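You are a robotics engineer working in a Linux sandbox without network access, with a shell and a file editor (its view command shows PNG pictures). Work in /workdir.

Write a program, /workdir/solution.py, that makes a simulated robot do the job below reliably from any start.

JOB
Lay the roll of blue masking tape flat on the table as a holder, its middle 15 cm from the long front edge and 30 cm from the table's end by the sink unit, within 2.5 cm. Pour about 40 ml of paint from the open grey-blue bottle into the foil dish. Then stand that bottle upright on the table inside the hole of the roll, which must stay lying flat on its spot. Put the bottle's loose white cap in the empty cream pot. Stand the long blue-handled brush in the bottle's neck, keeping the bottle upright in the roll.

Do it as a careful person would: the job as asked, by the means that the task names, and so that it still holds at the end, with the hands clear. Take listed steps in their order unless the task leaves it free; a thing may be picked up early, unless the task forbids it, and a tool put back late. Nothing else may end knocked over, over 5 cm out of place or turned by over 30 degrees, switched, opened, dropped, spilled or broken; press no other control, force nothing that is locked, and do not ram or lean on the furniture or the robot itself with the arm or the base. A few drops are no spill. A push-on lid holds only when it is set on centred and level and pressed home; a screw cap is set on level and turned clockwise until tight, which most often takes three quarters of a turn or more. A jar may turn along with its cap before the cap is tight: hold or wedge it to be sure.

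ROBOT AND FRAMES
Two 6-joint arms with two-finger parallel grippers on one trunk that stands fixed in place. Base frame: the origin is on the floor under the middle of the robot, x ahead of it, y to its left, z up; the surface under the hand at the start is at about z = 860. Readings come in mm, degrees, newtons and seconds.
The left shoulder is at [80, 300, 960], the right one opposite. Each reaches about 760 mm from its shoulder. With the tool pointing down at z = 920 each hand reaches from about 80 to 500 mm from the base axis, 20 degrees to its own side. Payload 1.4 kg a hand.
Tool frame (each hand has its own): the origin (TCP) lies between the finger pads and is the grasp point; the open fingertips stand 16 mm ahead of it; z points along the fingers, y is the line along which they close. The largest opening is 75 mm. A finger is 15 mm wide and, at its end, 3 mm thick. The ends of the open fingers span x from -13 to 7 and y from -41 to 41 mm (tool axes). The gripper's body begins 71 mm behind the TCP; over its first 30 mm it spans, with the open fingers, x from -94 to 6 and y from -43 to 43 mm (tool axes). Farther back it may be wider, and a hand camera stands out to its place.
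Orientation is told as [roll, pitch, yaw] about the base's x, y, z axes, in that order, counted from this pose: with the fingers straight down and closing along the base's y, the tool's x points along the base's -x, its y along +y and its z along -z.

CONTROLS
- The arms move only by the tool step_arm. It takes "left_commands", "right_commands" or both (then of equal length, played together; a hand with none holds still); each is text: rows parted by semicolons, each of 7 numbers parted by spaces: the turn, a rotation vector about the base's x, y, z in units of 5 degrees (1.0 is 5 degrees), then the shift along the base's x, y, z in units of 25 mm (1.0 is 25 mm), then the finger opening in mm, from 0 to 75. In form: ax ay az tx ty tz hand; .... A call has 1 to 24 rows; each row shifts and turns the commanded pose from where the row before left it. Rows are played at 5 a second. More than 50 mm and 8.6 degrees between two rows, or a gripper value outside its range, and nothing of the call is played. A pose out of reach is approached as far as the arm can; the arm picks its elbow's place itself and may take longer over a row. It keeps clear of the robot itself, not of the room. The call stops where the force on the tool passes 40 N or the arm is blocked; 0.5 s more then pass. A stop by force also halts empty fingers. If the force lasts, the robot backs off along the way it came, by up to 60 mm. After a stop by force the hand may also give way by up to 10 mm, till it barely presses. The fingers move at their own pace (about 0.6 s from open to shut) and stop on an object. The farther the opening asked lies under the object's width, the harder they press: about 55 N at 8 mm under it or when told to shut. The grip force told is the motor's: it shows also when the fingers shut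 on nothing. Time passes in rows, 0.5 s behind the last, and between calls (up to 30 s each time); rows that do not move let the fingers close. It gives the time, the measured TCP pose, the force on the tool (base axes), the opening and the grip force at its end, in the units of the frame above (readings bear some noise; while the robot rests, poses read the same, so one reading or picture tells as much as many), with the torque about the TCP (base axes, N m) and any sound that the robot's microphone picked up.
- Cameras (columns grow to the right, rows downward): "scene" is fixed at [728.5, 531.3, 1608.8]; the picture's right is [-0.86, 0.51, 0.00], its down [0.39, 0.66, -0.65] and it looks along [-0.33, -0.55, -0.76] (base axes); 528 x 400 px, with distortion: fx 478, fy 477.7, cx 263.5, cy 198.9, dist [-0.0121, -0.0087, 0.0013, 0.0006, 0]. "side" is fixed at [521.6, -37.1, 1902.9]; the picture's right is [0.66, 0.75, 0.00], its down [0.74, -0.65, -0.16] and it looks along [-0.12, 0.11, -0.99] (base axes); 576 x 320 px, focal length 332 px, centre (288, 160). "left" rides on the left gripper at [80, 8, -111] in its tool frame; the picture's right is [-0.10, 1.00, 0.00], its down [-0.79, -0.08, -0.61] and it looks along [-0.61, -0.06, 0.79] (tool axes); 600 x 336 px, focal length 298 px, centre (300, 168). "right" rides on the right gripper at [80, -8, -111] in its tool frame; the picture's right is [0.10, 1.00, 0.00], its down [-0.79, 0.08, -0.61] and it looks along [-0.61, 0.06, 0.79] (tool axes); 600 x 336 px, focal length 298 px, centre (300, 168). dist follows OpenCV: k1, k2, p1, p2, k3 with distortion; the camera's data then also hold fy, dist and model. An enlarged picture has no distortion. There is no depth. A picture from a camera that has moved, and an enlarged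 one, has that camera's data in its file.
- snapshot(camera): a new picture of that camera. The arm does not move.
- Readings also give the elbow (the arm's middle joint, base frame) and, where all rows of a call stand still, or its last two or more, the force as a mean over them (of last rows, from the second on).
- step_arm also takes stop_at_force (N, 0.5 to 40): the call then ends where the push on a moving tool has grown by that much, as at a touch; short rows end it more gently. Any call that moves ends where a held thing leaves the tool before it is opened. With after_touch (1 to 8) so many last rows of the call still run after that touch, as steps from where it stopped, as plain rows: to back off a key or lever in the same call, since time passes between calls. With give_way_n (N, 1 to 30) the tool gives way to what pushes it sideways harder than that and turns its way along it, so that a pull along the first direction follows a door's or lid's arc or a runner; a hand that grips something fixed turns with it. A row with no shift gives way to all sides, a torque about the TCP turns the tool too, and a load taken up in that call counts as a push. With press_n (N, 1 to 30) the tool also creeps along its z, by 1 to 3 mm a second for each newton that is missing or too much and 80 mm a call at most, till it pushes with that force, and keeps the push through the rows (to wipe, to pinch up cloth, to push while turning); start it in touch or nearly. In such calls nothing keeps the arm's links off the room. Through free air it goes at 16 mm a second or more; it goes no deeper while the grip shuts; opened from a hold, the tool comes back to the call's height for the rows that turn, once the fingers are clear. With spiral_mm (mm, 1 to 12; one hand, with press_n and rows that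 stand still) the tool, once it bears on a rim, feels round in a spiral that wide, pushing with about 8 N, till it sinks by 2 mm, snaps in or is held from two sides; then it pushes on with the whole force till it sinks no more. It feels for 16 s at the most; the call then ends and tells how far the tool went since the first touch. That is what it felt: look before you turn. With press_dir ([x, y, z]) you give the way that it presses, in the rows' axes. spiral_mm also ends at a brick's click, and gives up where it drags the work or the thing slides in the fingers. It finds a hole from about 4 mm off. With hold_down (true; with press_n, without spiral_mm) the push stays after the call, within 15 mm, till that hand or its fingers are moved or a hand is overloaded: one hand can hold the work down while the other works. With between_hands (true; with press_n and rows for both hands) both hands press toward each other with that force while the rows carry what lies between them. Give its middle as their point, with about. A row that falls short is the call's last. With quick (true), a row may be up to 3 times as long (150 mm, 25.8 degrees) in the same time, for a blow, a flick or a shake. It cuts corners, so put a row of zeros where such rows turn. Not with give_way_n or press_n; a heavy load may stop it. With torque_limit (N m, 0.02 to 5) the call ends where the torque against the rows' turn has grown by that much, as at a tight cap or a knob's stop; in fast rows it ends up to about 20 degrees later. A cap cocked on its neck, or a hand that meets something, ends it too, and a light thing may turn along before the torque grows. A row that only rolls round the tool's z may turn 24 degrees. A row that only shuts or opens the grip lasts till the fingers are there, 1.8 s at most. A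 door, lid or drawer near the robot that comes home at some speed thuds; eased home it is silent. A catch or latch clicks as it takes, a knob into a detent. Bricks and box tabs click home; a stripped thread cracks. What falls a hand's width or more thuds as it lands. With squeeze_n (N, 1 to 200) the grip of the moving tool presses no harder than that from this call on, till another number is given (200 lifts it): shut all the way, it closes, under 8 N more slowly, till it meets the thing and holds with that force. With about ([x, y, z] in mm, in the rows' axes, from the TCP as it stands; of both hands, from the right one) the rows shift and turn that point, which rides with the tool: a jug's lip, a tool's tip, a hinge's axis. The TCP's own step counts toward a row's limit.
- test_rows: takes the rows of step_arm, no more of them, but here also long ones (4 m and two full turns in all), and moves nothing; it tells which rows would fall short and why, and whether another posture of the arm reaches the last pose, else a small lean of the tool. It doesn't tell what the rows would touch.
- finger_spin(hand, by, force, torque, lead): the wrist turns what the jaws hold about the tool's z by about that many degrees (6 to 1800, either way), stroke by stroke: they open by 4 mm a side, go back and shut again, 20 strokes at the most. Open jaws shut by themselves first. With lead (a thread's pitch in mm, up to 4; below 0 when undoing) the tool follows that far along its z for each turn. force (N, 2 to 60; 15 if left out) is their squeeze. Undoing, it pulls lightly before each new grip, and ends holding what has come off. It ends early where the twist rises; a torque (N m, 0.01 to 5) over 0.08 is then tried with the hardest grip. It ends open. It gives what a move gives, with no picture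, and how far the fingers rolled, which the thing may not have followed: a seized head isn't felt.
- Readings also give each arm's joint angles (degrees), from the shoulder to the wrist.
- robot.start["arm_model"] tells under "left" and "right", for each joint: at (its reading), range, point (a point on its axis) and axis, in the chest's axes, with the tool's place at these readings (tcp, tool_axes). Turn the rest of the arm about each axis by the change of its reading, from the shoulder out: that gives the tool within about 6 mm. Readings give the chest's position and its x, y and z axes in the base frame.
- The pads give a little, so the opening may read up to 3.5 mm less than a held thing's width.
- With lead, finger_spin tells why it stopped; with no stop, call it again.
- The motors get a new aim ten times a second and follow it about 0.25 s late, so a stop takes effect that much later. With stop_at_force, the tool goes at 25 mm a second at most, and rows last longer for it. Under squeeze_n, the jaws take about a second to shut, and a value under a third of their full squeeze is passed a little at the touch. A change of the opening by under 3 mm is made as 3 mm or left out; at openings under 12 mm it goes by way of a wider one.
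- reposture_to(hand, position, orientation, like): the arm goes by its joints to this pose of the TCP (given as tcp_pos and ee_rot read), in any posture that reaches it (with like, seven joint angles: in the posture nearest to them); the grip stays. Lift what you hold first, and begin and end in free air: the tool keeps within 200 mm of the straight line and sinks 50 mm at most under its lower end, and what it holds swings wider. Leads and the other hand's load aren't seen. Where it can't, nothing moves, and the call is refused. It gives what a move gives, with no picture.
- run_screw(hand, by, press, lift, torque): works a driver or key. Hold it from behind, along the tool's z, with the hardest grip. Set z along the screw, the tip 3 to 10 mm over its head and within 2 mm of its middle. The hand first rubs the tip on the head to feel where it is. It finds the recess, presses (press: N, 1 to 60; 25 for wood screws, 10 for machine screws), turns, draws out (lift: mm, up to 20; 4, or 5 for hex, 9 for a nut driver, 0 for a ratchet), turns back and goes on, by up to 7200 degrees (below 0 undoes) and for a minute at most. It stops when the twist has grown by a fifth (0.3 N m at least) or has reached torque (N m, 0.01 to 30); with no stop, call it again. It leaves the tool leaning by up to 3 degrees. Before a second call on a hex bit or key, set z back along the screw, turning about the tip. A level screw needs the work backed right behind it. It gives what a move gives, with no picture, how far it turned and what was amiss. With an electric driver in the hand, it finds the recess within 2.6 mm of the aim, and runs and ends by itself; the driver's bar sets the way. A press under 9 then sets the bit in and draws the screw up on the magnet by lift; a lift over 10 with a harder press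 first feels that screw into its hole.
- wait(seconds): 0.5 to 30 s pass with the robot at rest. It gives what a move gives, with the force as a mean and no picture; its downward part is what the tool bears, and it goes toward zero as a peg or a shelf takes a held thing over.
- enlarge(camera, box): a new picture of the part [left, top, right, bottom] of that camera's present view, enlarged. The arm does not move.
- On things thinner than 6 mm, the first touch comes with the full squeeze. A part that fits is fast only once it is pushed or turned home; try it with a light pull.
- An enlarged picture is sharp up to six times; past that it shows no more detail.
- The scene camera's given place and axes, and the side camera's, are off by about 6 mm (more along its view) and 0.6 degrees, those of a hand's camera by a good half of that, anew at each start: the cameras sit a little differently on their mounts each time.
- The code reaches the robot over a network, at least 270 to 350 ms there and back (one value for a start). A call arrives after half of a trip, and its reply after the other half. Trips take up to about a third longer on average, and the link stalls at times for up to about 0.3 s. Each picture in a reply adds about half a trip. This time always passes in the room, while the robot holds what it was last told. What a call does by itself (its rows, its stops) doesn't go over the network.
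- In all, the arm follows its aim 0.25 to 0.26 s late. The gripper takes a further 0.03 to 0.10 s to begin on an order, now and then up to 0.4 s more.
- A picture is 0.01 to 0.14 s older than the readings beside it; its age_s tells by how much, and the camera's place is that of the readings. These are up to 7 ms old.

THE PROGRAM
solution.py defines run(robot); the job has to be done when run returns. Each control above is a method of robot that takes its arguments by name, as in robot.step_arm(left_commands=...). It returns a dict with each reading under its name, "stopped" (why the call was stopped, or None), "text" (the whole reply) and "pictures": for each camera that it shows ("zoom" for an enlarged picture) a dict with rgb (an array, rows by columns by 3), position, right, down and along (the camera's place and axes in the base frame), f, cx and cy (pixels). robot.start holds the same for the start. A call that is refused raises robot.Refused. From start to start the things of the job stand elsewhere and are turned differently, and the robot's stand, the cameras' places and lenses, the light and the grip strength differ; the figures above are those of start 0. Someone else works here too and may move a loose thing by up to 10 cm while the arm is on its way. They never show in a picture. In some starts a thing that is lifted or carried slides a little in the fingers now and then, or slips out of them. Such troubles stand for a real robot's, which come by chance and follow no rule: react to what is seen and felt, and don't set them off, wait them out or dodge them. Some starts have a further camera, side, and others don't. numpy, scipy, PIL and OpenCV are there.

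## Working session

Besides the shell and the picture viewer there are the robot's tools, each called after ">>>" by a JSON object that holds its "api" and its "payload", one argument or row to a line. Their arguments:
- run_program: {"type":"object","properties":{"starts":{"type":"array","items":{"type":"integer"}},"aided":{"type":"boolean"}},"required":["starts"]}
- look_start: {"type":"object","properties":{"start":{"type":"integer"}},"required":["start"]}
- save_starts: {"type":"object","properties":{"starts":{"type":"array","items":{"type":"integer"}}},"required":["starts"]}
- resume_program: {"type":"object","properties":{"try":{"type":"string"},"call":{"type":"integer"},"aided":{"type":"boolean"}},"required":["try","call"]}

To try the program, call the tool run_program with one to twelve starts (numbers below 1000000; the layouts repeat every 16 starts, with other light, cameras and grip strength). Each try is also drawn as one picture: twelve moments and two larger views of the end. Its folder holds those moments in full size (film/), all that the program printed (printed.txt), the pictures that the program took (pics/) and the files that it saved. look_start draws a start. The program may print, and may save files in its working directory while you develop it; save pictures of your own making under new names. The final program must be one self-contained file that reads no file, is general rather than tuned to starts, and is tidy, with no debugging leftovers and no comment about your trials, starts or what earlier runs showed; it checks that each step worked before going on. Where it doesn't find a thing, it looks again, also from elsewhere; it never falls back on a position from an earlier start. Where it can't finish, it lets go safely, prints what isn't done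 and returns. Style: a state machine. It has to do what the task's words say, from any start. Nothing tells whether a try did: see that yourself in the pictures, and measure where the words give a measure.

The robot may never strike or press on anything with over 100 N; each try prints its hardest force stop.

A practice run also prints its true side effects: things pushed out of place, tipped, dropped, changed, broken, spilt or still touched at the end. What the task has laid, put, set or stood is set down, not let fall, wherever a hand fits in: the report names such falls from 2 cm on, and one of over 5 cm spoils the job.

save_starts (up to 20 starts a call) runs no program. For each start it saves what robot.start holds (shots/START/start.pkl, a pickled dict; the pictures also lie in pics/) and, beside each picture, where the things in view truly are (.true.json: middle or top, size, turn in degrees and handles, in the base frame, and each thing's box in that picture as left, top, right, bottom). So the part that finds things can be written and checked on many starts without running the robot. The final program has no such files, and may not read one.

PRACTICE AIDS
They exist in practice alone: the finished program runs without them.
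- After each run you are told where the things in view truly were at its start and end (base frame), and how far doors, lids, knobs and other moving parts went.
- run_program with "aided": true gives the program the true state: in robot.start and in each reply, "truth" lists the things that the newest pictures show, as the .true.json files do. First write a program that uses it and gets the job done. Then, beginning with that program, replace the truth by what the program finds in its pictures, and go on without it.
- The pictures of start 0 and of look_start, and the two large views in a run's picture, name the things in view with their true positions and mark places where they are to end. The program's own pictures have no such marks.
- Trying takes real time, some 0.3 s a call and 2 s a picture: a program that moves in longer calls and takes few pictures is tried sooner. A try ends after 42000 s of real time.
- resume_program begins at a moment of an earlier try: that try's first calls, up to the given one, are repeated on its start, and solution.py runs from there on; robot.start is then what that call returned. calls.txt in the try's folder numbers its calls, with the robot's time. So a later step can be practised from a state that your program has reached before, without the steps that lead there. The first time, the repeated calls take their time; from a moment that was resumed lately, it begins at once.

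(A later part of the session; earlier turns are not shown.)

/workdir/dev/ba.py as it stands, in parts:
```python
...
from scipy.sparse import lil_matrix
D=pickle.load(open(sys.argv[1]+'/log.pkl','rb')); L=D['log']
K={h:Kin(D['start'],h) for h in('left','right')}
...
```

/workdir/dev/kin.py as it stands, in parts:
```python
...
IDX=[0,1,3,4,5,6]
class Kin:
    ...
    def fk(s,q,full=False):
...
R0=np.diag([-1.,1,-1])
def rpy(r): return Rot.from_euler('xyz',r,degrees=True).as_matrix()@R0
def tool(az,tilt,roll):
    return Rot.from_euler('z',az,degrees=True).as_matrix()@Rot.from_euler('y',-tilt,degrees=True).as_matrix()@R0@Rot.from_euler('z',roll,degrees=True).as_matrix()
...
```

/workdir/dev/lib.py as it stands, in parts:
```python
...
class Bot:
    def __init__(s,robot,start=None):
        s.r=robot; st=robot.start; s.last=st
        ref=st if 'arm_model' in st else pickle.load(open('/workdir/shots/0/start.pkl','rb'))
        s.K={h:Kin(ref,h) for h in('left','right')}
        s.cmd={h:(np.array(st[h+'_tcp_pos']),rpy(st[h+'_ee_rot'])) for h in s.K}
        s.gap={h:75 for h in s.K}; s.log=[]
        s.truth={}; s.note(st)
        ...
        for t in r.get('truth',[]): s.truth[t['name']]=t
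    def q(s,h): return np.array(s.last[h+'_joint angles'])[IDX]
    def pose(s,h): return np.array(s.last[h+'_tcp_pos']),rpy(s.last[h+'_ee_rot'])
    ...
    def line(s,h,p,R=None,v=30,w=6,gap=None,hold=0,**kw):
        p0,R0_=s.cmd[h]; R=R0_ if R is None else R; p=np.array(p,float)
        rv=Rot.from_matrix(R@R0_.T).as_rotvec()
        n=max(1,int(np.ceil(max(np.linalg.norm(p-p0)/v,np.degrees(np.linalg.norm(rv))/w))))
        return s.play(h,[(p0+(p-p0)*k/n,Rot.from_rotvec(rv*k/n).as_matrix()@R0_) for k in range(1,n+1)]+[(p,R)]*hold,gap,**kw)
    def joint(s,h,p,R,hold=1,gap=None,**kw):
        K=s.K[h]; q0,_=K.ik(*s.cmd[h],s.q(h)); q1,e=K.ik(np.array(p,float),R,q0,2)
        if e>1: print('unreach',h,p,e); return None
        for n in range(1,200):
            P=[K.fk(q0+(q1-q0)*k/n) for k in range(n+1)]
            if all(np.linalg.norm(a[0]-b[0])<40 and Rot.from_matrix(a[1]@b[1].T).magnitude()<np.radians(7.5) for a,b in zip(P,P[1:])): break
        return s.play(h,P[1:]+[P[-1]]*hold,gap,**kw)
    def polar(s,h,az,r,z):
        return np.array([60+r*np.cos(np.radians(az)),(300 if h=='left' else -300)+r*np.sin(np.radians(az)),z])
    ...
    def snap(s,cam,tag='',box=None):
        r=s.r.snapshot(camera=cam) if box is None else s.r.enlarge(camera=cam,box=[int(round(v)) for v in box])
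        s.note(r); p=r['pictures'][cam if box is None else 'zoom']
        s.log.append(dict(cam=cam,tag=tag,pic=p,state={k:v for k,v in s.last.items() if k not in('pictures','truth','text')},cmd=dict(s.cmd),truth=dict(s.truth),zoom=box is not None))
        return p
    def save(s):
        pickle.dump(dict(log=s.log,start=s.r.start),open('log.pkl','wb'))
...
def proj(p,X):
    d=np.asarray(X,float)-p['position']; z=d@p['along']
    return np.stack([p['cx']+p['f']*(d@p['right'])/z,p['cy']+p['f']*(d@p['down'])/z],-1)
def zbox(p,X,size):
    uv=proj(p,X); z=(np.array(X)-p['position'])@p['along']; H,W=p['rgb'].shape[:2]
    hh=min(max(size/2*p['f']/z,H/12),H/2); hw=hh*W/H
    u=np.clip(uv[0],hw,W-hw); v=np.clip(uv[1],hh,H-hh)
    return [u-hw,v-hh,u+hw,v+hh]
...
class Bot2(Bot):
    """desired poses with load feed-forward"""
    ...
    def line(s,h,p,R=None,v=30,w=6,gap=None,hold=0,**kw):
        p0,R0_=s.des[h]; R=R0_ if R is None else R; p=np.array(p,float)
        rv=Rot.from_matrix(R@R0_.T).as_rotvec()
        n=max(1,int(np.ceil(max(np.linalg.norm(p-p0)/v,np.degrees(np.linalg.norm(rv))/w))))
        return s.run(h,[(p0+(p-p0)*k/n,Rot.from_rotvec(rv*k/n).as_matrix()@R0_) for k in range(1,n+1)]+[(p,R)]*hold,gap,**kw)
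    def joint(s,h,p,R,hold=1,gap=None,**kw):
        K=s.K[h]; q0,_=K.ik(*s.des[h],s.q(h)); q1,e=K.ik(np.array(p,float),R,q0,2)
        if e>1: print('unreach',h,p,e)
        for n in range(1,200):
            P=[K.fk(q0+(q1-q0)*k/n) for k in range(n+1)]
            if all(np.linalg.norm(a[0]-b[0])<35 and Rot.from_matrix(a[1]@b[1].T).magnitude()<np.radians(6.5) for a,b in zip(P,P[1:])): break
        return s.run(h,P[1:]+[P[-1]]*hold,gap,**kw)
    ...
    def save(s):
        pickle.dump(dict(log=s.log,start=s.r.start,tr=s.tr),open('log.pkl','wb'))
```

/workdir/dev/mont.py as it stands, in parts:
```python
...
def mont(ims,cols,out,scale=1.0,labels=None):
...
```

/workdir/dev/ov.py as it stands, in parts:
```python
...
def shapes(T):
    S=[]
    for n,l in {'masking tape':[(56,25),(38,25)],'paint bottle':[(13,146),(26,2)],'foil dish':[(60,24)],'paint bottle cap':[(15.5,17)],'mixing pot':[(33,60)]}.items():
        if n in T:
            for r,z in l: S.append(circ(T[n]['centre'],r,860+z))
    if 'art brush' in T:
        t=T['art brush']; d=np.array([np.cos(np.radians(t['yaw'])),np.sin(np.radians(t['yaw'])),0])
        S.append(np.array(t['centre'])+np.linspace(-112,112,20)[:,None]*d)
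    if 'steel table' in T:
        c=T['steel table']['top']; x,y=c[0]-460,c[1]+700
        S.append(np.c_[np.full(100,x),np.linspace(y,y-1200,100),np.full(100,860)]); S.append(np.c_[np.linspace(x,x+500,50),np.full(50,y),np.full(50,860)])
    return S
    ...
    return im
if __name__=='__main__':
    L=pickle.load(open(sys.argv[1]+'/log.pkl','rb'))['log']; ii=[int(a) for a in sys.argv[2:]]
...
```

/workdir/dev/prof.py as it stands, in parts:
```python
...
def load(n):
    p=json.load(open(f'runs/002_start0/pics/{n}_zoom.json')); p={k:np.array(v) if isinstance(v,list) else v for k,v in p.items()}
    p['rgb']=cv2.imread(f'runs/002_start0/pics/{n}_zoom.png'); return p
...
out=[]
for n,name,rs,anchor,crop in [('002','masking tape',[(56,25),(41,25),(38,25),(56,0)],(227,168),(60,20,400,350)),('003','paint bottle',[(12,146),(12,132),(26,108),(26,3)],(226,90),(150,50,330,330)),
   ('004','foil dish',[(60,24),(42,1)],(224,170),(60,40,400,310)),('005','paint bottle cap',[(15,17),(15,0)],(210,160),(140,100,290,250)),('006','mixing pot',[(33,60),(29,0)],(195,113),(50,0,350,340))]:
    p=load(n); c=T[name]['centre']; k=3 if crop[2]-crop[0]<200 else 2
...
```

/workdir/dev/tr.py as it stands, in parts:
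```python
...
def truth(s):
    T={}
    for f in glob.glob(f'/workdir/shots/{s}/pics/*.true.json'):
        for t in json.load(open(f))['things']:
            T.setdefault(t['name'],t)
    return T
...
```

View /workdir/dev/m1.png

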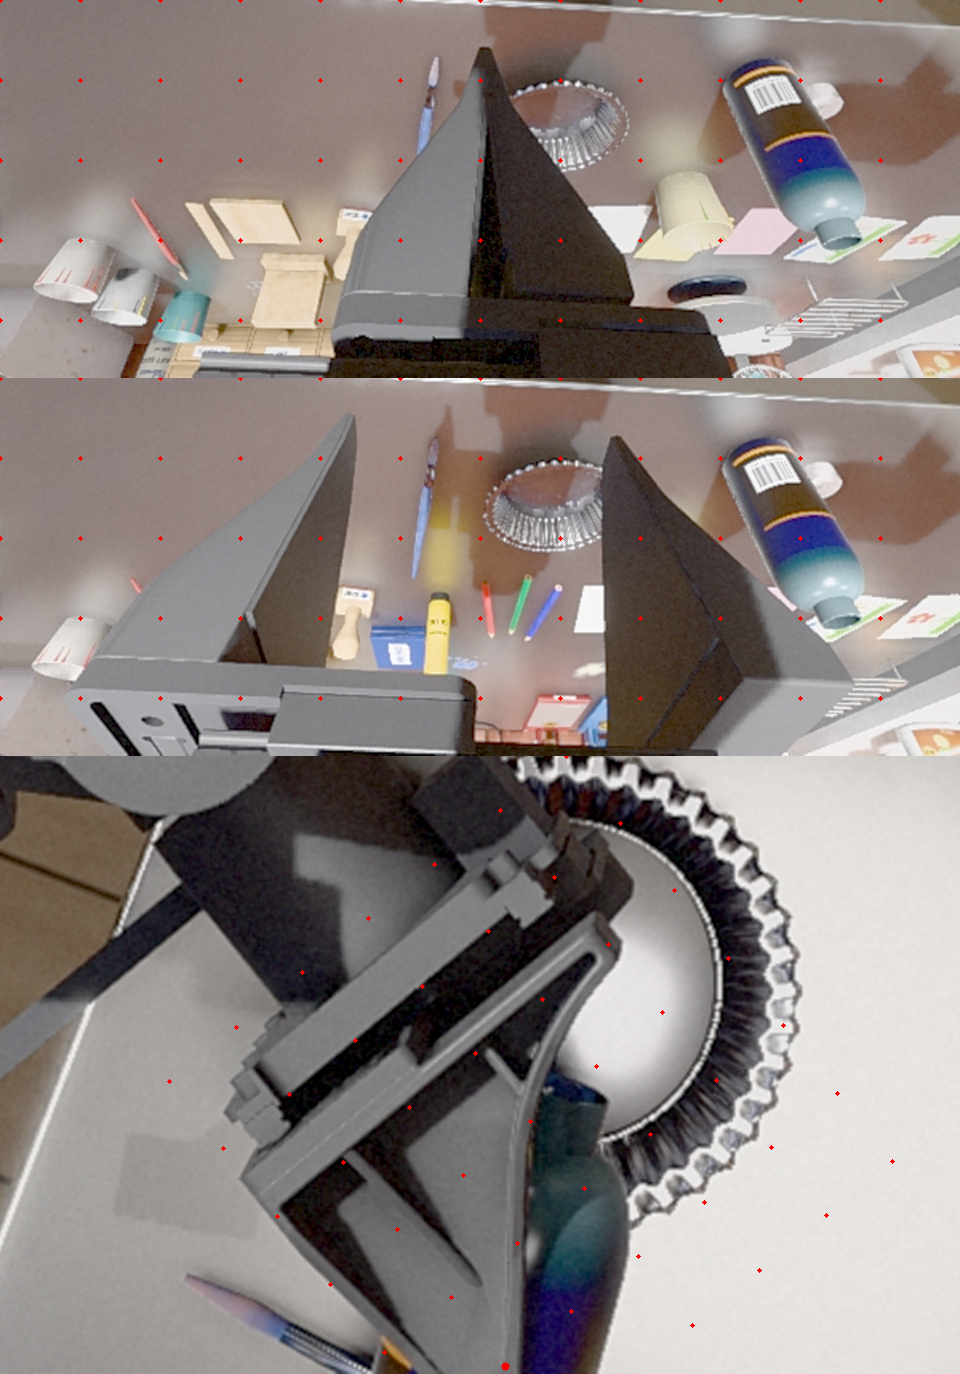

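```bash
cd /workdir
cat > dev/v0.py <<'E'
"""first vision core, for calibration studies with truth"""
import sys; sys.path.insert(0,'/workdir/dev')
from lib import *
import cv2
FING=[(16,-4,4,3),(0,-10,5,4.5),(-11,-18,5,7),(-36,-38,6,15),(-52,-58,7,21.5),(-71,-94,7,23)]
class View:
    def __init__(s,p,tool=None,gap=75):
        rgb=p['rgb']; s.f=p['f']; s.c=np.array([p['cx'],p['cy']])-0.5
        if 'dist' in p:
            rgb=cv2.undistort(rgb,np.array([[p['f'],0,s.c[0]],[0,p['fy'],s.c[1]],[0,0,1]]),np.array(p['dist']))
        s.rgb=rgb; s.pos=np.array(p['position']); s.R=Rot.from_matrix(np.array([p['right'],p['down'],p['along']]).T).as_matrix()
        s.pos0,s.R0=s.pos.copy(),s.R.copy()
        s.lab=cv2.GaussianBlur(cv2.cvtColor(rgb.astype(np.float32)/255,cv2.COLOR_RGB2Lab),(0,0),0.7)
        s.H,s.W=rgb.shape[:2]; m=np.zeros((s.H,s.W),np.uint8)
        if tool is not None:
            P,R=tool
            for sg in(-1,1):
                sec=[[(x,sg*(gap/2+y),z) for x in(a,b) for y in(0,t)] for z,a,b,t in FING]
                for a,b in zip(sec,sec[1:]):
                    cv2.fillConvexPoly(m,cv2.convexHull(s.proj(P+np.array(a+b)@R.T).astype(np.int32)),1)
            box=[(x,y,z) for x in(-94,7) for y in(-60,60) for z in(-66,-90)]
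            cv2.fillConvexPoly(m,cv2.convexHull(s.proj(P+np.array(box)@R.T).astype(np.int32)),1)
            k=int(s.f/298*9)*2+1; m=cv2.dilate(m,cv2.getStructuringElement(cv2.MORPH_ELLIPSE,(k,k)))
        m[:3]=m[-3:]=1; m[:,:3]=m[:,-3:]=1
        s.free=m==0
    def proj(s,X):
        d=(X-s.pos)@s.R; return s.c+s.f*d[...,:2]/np.maximum(d[...,2:],1)
    def ok(s,uv):
        i=np.clip(np.round(uv),0,[s.W-1,s.H-1]).astype(int); return s.free[i[...,1],i[...,0]]
    def at(s,img,uv):
        u=uv.astype(np.float32).reshape(-1,uv.shape[-2],2)
        return cv2.remap(img,u[...,0],u[...,1],cv2.INTER_LINEAR,borderMode=cv2.BORDER_REPLICATE).reshape(uv.shape[:-1]+img.shape[2:])
    def edges(s,uv,n,w):
        k=np.arange(-w-1,w+1.1,1.0); t=n[:,::-1]*[1,-1]
        pr=sum(s.at(s.lab,uv[:,None]+k[None,:,None]*n[:,None]+a*t[:,None]) for a in(-1.5,0,1.5))/3
        g=np.linalg.norm(pr[:,2:]-pr[:,:-2],axis=2); k=k[1:-1]
        pk=np.zeros_like(g,bool); pk[:,1:-1]=(g[:,1:-1]>=g[:,:-2])&(g[:,1:-1]>g[:,2:])
        sc=pk*np.minimum(g,15)*np.exp(-0.5*(k/(0.6*w))**2); j=np.clip(sc.argmax(1),1,len(k)-2); i=np.arange(len(j))
        a,b,c=g[i,j-1],g[i,j],g[i,j+1]
        return k[j]+np.clip(0.5*(a-c)/np.minimum(a-2*b+c,-1e-6),-.5,.5),np.where(sc[i,j]>0,b,0)
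SH={'masking tape':dict(rings=[(55.3,24.5,'all'),(41,24.5,'all'),(38,24.5,'all')],walls=[(55.3,2,55.3,23)],hull=[(55,0),(55,25)]),
 'paint bottle':dict(rings=[(11.5,146,'top')],walls=[(25.5,10,25.5,105),(11.5,135,11.5,145)],hull=[(26,0),(26,115),(12,146)]),
 'paint bottle cap':dict(rings=[(15,17,'all'),(15,0,'near')],walls=[(15,2,15,15)],hull=[(15,0),(15,17)]),
 'mixing pot':dict(rings=[(33.4,60,'top'),(28.5,0,'near')],walls=[(28.9,5,33,55)],hull=[(29,0),(33,60)]),
 'foil dish':dict(rings=[],walls=[],hull=[(42,0),(60,24)])}
def contour(sh,c,eye,step):
    d=eye-c; D=np.hypot(*d[:2]); a0=np.arctan2(d[1],d[0]); X=[];T=[];G=[];N=[]
    for g,(r,z,w) in enumerate(sh['rings']):
        n=int(np.clip(2*np.pi*r/step,12,80)); a=np.linspace(-np.pi,np.pi,n,endpoint=False)
        if w=='near': a=a[np.abs(a)<1.2]
        if w=='top' and d[2]<z+0.2*D: continue
        a=a+a0; e=np.c_[np.cos(a),np.sin(a),0*a]
        X.append(c+r*e+[0,0,z]); T.append(np.c_[-e[:,1],e[:,0],0*a]); G.append(np.full(len(a),g)); N.append(e)
    for g,(r0,z0,r1,z1) in enumerate(sh['walls']):
        cs=(r0+(r1-r0)*(d[2]-z0)/(z1-z0))/D
        if abs(cs)>.8: continue
        n=int(np.clip((z1-z0)/step*D/np.linalg.norm(d),2,30)); k=np.linspace(0,1,n)[:,None]
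        for sg in(-1,1):
            a=a0+sg*np.arccos(cs); e=np.array([np.cos(a),np.sin(a),0]); p0=r0*e+[0,0,z0]; p1=r1*e+[0,0,z1]
            X.append(c+p0+k*(p1-p0)); T.append(np.tile((p1-p0)/np.linalg.norm(p1-p0),(n,1))); G.append(np.full(n,10+g)); N.append(np.tile(e,(n,1)))
    if not X: return np.zeros((0,3)),np.zeros((0,3)),np.zeros(0),np.zeros((0,3))
    return np.vstack(X),np.vstack(T),np.concatenate(G),np.vstack(N)
A=np.linspace(0,2*np.pi,16,endpoint=False)
def scene_pts(v,T):
    out=[]; hull={}
    for n,sh in SH.items():
        if n in T:
            c=np.array([*T[n]['centre'][:2],860.]); H=np.vstack([c+np.c_[r*np.cos(A),r*np.sin(A),0*A+z] for r,z in sh['hull']])
            if ((H-v.pos)@v.R[:,2]).min()>30: hull[n]=(np.linalg.norm(c-v.pos),cv2.convexHull(v.proj(H).astype(np.float32)),c)
    def vis(X,me,dist):
        uv=v.proj(X); ok=v.ok(uv)&((X-v.pos)@v.R[:,2]>30)
        for m,(dd,h,_) in hull.items():
            if m!=me and dd<dist: ok&=np.array([cv2.pointPolygonTest(h,(float(a),float(b)),True)<-4 for a,b in uv],bool)
        return ok
    for n,(dist,_,c) in hull.items():
        X,Tt,G,N=contour(SH[n],c,v.pos,4*dist/v.f)
        if len(X): ok=vis(X,n,dist); out+=[(n,X[ok],Tt[ok],G[ok],N[ok])]
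    C=T['steel table']['top']; x,y=C[0]-460,C[1]+700
    for n,X,t,N in(('front',np.c_[np.full(100,x+1.),np.linspace(y-15,y-1100,100),np.full(100,859.5)],[0,1.,0],[-1.,0,0]),('end',np.c_[np.linspace(x+15,x+300,30),np.full(30,y-1.),np.full(30,859.5)],[1.,0,0],[0,1.,0])):
        ok=vis(X,n,1e9); out.append((n,X[ok],np.tile(t,(ok.sum(),1)),np.zeros(ok.sum()),np.tile(N,(ok.sum(),1))))
    return out
def normals(v,X,T):
    uv=v.proj(X); t=v.proj(X+0.1*T)-uv; t/=np.linalg.norm(t,axis=-1,keepdims=True)+1e-12
    return uv,t[...,::-1]*[1,-1]
def orient(v,blur):
    gx=cv2.Sobel(v.lab,-1,1,0)/4; gy=cv2.Sobel(v.lab,-1,0,1)/4
    xx,yy,xy=(gx*gx).sum(2),(gy*gy).sum(2),(gx*gy).sum(2); tr=xx+yy+36
    return cv2.GaussianBlur(np.dstack([(xx-yy)/tr,2*xy/tr])*v.free[...,None],(0,0),blur)
def fitpose(v,T,sig=(0.05,12)):
    S=scene_pts(v,T); X=np.vstack([s[1] for s in S]); Tt=np.vstack([s[2] for s in S]); wt=np.concatenate([np.full(len(s[1]),.3 if s[0] in('front','end') else 1) for s in S])
    if len(X)<30: return None
    O=orient(v,1.2); best=(-1,)
    for roll in np.radians(np.arange(-4,4.1,1)):
        v.R=v.R0@Rot.from_rotvec([0,0,roll]).as_matrix(); uv,n=normals(v,X,Tt); d2=np.c_[n[:,0]**2-n[:,1]**2,2*n[:,0]*n[:,1]]*wt[:,None]
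        g=np.stack(np.meshgrid(*[np.arange(-26,27,1.5)]*2),-1).reshape(-1,1,2)*v.f/298
        sc=(v.at(O,uv+g)*d2).sum((1,2)); k=sc.argmax()
        if sc[k]>best[0]: best=(sc[k],roll,g[k,0])
    v.R=v.R0@Rot.from_rotvec([best[2][1]/v.f,-best[2][0]/v.f,0]).as_matrix()@Rot.from_rotvec([0,0,best[1]]).as_matrix()
    for w in(6,5,4,4,3,3,3,2,2):
        S=scene_pts(v,T); X=np.vstack([s[1] for s in S]); Tt=np.vstack([s[2] for s in S]); wt=np.concatenate([np.full(len(s[1]),.3 if s[0] in('front','end') else 1) for s in S])
        uv,n=normals(v,X,Tt); r,g=v.edges(uv,n,w)
        d=(X-v.pos)@v.R; z=d[:,2]; a=v.f/z[:,None]*np.c_[n,-(n*d[:,:2]).sum(1)/z]@v.R.T
        J=np.c_[-np.cross(X-v.pos,a),-a]; W=wt*np.clip(g/8,0,1)/(1+(r/(0.25*w))**2)/1.0**2
        x=np.r_[Rot.from_matrix(v.R@v.R0.T).as_rotvec(),v.pos-v.pos0]; Pi=np.diag(1/np.repeat(sig,3)**2)
        Hs=J.T@(W[:,None]*J); dx=np.linalg.solve(Hs+Pi,J.T@(W*r)-Pi@x)
        v.R=Rot.from_rotvec(dx[:3]).as_matrix()@v.R; v.pos=v.pos+dx[3:]
    return dict(x=np.r_[Rot.from_matrix(v.R@v.R0.T).as_rotvec(),v.pos-v.pos0],H=Hs,inl=np.mean((np.abs(r)<1)&(g>3)),n=len(r),S=S,r=r,g=g,a=a)
def show(v,S,k=1):
    im=cv2.resize(np.ascontiguousarray(v.rgb[...,::-1]),None,fx=k,fy=k,interpolation=cv2.INTER_CUBIC)
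    for c in cv2.findContours(v.free.astype(np.uint8),cv2.RETR_LIST,cv2.CHAIN_APPROX_SIMPLE)[0]: cv2.polylines(im,[c*k],True,(255,0,255))
    for s in S:
        for u in v.proj(s[1]): im[int(round((u[1]+.5)*k-.5)),int(round((u[0]+.5)*k-.5))]=(0,255,0)
    return im
def mkview(l):
    h=l['cam']; st=l['state']
    return View(l['pic'],(np.array(st[h+'_tcp_pos']),rpy(st[h+'_ee_rot'])),st[h+'_finger_gap']) if h in('left','right') else View(l['pic'])
if __name__=='__main__':
    from mont import mont
    np.set_printoptions(precision=1,suppress=True,linewidth=200)
    D=pickle.load(open(sys.argv[1]+'/log.pkl','rb')); res=[]; ims=[]
    for i,l in enumerate(D['log']):
        v=mkview(l); f=fitpose(v,D['log'][-1]['truth'])
        if f is None: continue
        sd=np.sqrt(np.diag(np.linalg.inv(f['H']+np.diag(1/np.repeat((0.05,12),3)**2))))
        if len(sys.argv)>2: print(i,l['cam'][0],np.degrees(f['x'][:3]),f['x'][3:],'inl %.2f'%f['inl'],f['n'],'sd',np.degrees(sd[:3]).max().round(1),sd[3:].max().round(1))
        res.append(dict(f,i=i,cam=l['cam'],state=l['state'],pos=v.pos,R=v.R,pos0=v.pos0,R0=v.R0)); ims.append(show(v,f['S']))
    pickle.dump(res,open(sys.argv[1]+'/poses.pkl','wb'))
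    if len(sys.argv)>2: mont([ims[int(k)] for k in sys.argv[2:]],2,'/workdir/dev/m1.png',1)
E
python3 dev/v0.py runs/004_start3 0 15 21 34
```

```text
0 l [-0.3 -1.   2.1] [-1.4 -1.5 -0.8] inl 0.78 247 sd 0.2 1.9
1 l [ 0.3 -0.2  2.7] [-2.8 -5.3  8.9] inl 0.72 195 sd 0.4 2.5
2 l [-0.4 -1.1  2.1] [-4.7 -0.6  0.8] inl 0.78 307 sd 0.3 1.8
3 l [-0.5 -1.   2. ] [-6.8 -1.3  1.3] inl 0.85 341 sd 0.2 1.2
4 l [-0.4 -1.2  2. ] [-4.8 -0.   0.8] inl 0.77 311 sd 0.2 1.7
5 l [ 0.1 -0.4  2.2] [-3.  -3.1  7.7] inl 0.69 192 sd 0.4 2.4
6 l [ 1.1 -1.   2.9] [ -4.7 -10.6   8. ] inl 0.87 84 sd 0.7 4.3
7 l [-0.6 -1.   1.9] [-7.2 -0.7  1.4] inl 0.81 352 sd 0.2 1.0
8 l [-1.1 -0.6  2. ] [-7.5 -0.5  0.7] inl 0.83 361 sd 0.1 0.9
9 l [-1.1 -0.6  1.7] [-7.4  0.6 -0.9] inl 0.83 357 sd 0.1 0.9
10 l [-0.8 -1.3  2.2] [-7.9 -6.6 -4.7] inl 0.86 164 sd 0.3 2.6
11 l [-1.3 -0.7  2. ] [-6.   0.6 -1.3] inl 0.82 201 sd 0.4 2.1
12 l [-0.7 -1.7  2.1] [-12.7  -1.1   0.2] inl 0.76 254 sd 0.4 2.4
13 l [-1.3 -0.5 -2.3] [ 0.2 -4.3 -0.4] inl 0.71 156 sd 0.7 3.7
14 l [-0.7 -0.8  2. ] [-6.9 -2.9  2. ] inl 0.73 241 sd 0.2 1.4
15 l [-0.6 -0.5  2.1] [-5.9 -5.7  3.4] inl 0.79 193 sd 0.2 1.0
16 l [-0.4 -0.8  2. ] [-5.4  0.6  1. ] inl 0.78 302 sd 0.2 1.3
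17 l [-0.8 -1.1  1.7] [-2.9 -2.5  0.9] inl 0.73 296 sd 0.2 1.4
18 l [-0.3 -1.1  1.8] [-0.9 -1.2 -1.9] inl 0.80 240 sd 0.2 1.8
19 r [ 1.6 -2.7 -1.4] [ -9.  -10.4 -10. ] inl 0.92 113 sd 0.5 3.5
20 r [ 0.7 -0.3 -2.3] [-2.4  7.1  2. ] inl 0.76 244 sd 0.2 2.8
21 r [ 1.5  0.2 -1.6] [-2.9 -0.6  0.7] inl 0.78 137 sd 0.2 2.1
22 r [ 1.2 -0.  -1.8] [ 1.8  6.4 -3.8] inl 0.79 204 sd 0.2 1.4
23 r [ 1.8 -0.5 -1.7] [-1.6  1.6 -8.1] inl 0.75 131 sd 0.2 2.0
24 r [ 0.7 -0.2 -2.1] [-2.6  7.8  1.9] inl 0.74 246 sd 0.2 2.8
25 r [ 1.3  0.8 -1.7] [6.4 3.4 0.1] inl 0.97 37 sd 1.4 10.2
26 r [ 1.4  0.1 -2.1] [-3.2  5.7 -1.2] inl 0.77 171 sd 0.2 1.7
27 r [ 1.4  0.2 -1.2] [-3.1  3.7  2.4] inl 0.84 249 sd 0.3 2.5
28 r [ 1.6  0.1 -0.8] [-2.1  3.2  1. ] inl 0.84 256 sd 0.2 1.8
29 r [ 1.6  0.5 -0.8] [5.8 4.9 0.4] inl 0.74 269 sd 0.2 1.4
30 r [ 1.5 -0.  -1.2] [ 1.2  6.9 -3.5] inl 0.88 130 sd 0.5 4.6
31 r [ 1.  -1.  -0.5] [-3.4  2.5 -1.1] inl 0.86 77 sd 0.8 4.7
32 r [ 1.2 -0.7  0.2] [-0.7  0.3  0.5] inl 0.96 50 sd 1.2 8.1
33 r [ 0.9  0.2 -1.4] [ 4.8  4.4 -1.3] inl 0.75 255 sd 0.1 0.8
34 r [ 1.1  0.9 -0.9] [ 6.7 -1.2  2.5] inl 0.73 107 sd 0.5 3.0
35 r [ 1.4  0.3 -1.5] [-2.   1.5 -0.7] inl 0.78 109 sd 0.2 1.5
36 r [ 1.   0.3 -1.8] [8.2 7.7 0.4] inl 0.95 98 sd 0.6 3.9
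37 r [ 1.6 -2.7 -1.2] [ -9.1  -9.9 -10.6] inl 0.90 113 sd 0.5 3.5
38 s [0.4 0.2 0.1] [ 2.6  6.3 -0.2] inl 0.83 297 sd 0.3 4.6
39 s [ 0.5 -1.   0.4] [-10.   -6.2  -5.7] inl 0.88 235 sd 0.4 8.1
```

View /workdir/dev/m1.png

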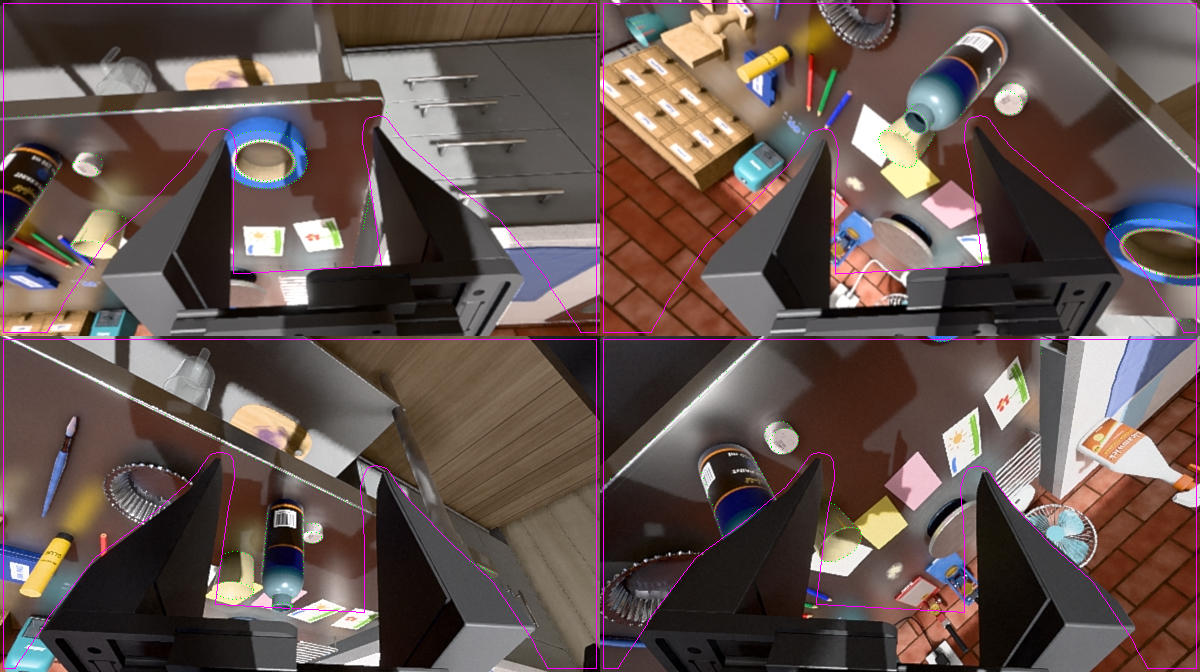

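```bash
cd /workdir
cat > dev/armfit.py <<'E'
import sys; sys.path.insert(0,'/workdir/dev')
from lib import *
np.set_printoptions(precision=1,suppress=True,linewidth=200)
def skew(v): return np.array([[0,-v[2],v[1]],[v[2],0,-v[0]],[-v[1],v[0],0]])
def design(K,f,sg,model):
    h=f['cam']; q=np.array(f['state'][h+'_joint angles'])[IDX]; p,R,P,A=K.fk(q,True)
    Jq=np.vstack([A.T,np.cross(A,f['pos0']-P).T])*np.pi/180
    Jm=np.zeros((6,6)); Jm[:3,:3]=R*np.pi/180; Jm[3:,3:]=R
    # gravity torques
    M=[(1.2,(P[1]+P[2])/2,2),(1.0,(P[2]+P[3])/2,3),(0.45,(P[3]+P[4])/2,4),(0.4,P[5],5),(0.7,p+R@[-40,0,-100],6)]
    tau=np.array([sum(np.cross(A[j],c-P[j])[2]*-9.81e-3*m for m,c,k in M if k>j) for j in range(6)])
    cols=[Jq,Jm]; sig=[[1,1,1,1.5,1.5,2.5],[.35]*3+[3.5]*3]
    if 'flex' in model: cols.append(Jq*tau); sig.append([.1,.15,.15,.7,.7,1])
    if 'play' in model: cols.append(Jq*sg); sig.append([.4]*6)
    if 'gplay' in model: cols.append(Jq*np.tanh(tau/0.05)); sig.append([.5]*6)
    return np.hstack(cols),np.concatenate(sig)
for run in sys.argv[1:]:
  D=pickle.load(open(run+'/log.pkl','rb')); F=pickle.load(open(run+'/poses.pkl','rb'))
  for h in('left','right'):
    K=Kin(D['start'],h); fs=[f for f in F if f['cam']==h]
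    sgs=[];pq=None;sg=np.zeros(6)
    for f in fs:
        q=np.array(f['state'][h+'_joint angles'])[IDX]
        if pq is not None: sg=np.where(np.abs(q-pq)>1,np.sign(q-pq),sg)
        pq=q; sgs.append(sg)
    for model in('','flex','play','gplay','flex play'):
        w=np.ones(len(fs))
        for it in range(10):
            H=0;g=0;Ws=[]
            for f,sg,wi in zip(fs,sgs,w):
                J,sig=design(K,f,sg,model); W=np.linalg.inv(np.linalg.inv(f['H']+np.diag(1/np.repeat((0.05,12),3)**2))+np.diag(np.repeat((np.radians(.1),.5),3)**2)); Ws.append((J,W))
                H=H+wi*J.T@W@J; g=g+wi*J.T@W@f['x']
            x=np.linalg.solve(H+np.diag(1/sig**2),g)
            chi=np.array([(f['x']-J@x)@W@(f['x']-J@x) for f,(J,W) in zip(fs,Ws)]); w=1/(1+chi/15)
        print(run[-12:],h,f'{model:10s} medchi {np.median(chi):.1f} cost {np.log1p(chi/15).sum()*15+((x/sig)**2).sum():.0f}',x[:6],x[6:12],x[12:].round(2).tolist())
E
python3 dev/armfit.py runs/004_start3
```

```text
s/004_start3 left            medchi 8.8 cost 195 [ 0.4 -0.1  0.5 -1.   0.7  2.3] [ 0.  -0.5 -0.1  4.2  1.  -6.2] []
s/004_start3 left flex       medchi 7.6 cost 192 [ 0.4 -0.4  0.8 -1.1  0.7  2.3] [ 0.  -0.4 -0.1  3.9  0.9 -5.4] [0.0, 0.02, -0.03, 0.2, 0.44, 0.25]
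s/004_start3 left play       medchi 7.2 cost 189 [ 0.4 -0.1  0.5 -1.   0.7  2.3] [ 0.  -0.4 -0.1  4.4  1.1 -6.1] [-0.02, 0.0, -0.04, -0.01, -0.05, -0.12]
s/004_start3 left gplay      medchi 7.3 cost 187 [ 0.4 -0.1  0.4 -1.   0.8  2.4] [ 0.  -0.4 -0.1  4.4  1.1 -6.1] [-0.01, 0.0, -0.04, -0.01, 0.11, -0.09, 0.0, -0.02, 0.11, -0.04, 0.27, 0.22]
s/004_start3 left flex play  medchi 8.2 cost 187 [ 0.4 -0.3  0.8 -1.1  0.8  2.3] [ 0.  -0.4 -0.1  4.3  1.  -5.2] [0.0, 0.02, -0.06, 0.25, 0.23, 0.08, -0.03, 0.0, -0.01, -0.02, -0.07, -0.12]
s/004_start3 right            medchi 13.6 cost 200 [-0.4  0.1  0.2 -0.5 -1.1  1.5] [ 0.3 -0.6  0.  -1.2  1.3  1.3] []
s/004_start3 right flex       medchi 11.1 cost 193 [-0.4 -0.2  0.6 -0.6 -1.   1.5] [ 0.3 -0.5  0.  -1.7  1.2  0. ] [0.0, 0.04, -0.01, -0.23, 0.35, 0.23]
s/004_start3 right play       medchi 13.3 cost 192 [-0.4  0.2  0.3 -0.7 -1.   1.4] [ 0.2 -0.5  0.  -0.9  1.5  0.7] [-0.06, 0.0, -0.04, 0.02, -0.09, -0.12]
s/004_start3 right gplay      medchi 13.3 cost 190 [-0.5  0.1  0.3 -0.8 -1.1  1.4] [ 0.3 -0.5 -0.  -0.8  1.5  0.6] [-0.06, 0.01, -0.03, 0.02, -0.24, -0.1, 0.0, 0.04, 0.06, 0.1, -0.25, 0.25]
s/004_start3 right flex play  medchi 11.6 cost 185 [-0.4 -0.4  0.5 -0.7 -1.   1.5] [ 0.2 -0.4  0.  -1.4  1.3  0.2] [0.0, 0.05, 0.01, -0.13, -0.12, 0.11, -0.06, -0.02, -0.01, -0.0, -0.13, -0.15]
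```

```bash
cd /workdir
cat > solution.py <<'E'
import sys; sys.path.insert(0,'/workdir/dev')
from lib import *
def run(robot):
    sys.stdout=open('out.txt','w',buffering=1)
    b=Bot2(robot); T=dict(b.truth)
    for h in('left','right'):
        b.line(h,b.cmd[h][0]+[-30,0,110],gap=0)
        b.joint(h,b.polar(h,0,250,1060),tool(0,15,0))
    for c in('scene','side'):
        p=b.snap(c); H,W=p['rgb'].shape[:2]
        b.snap(c,'wide',zbox(p,[540,-200,880],480))
    for h,sg in(('left',-1),('right',1)):
        for k,(az,r,z,tl,ro) in enumerate([(-5,280,1070,16,0),(35,300,1070,18,0),(40,490,1090,33,70),(0,480,1090,28,-80)]):
            b.joint(h,b.polar(h,sg*az,r,z),tool(sg*az,tl,sg*ro),hold=2)
            p=b.snap(h,k); n=0
            names=['masking tape','paint bottle','paint bottle cap','mixing pot','foil dish','art brush']
            rng=np.random.default_rng(k+int(robot.start['pictures']['scene']['f']*10))
            for nm in rng.permutation(names):
                if nm not in b.truth: continue
                c=np.array(b.truth[nm]['centre']); uv=proj(p,c)
                if (c-p['position'])@p['along']>50 and 50<uv[0]<550 and 30<uv[1]<260 and abs(uv[0]-300)>0.6*(uv[1]-110) and n<2:
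                    b.snap(h,str(nm),zbox(p,c,max(b.truth[nm]['size'])*0.9+60)); n+=1
        b.joint(h,b.polar(h,0,250,1060),tool(0,15,0))
    b.save()
E
```

```text
(no output)
```

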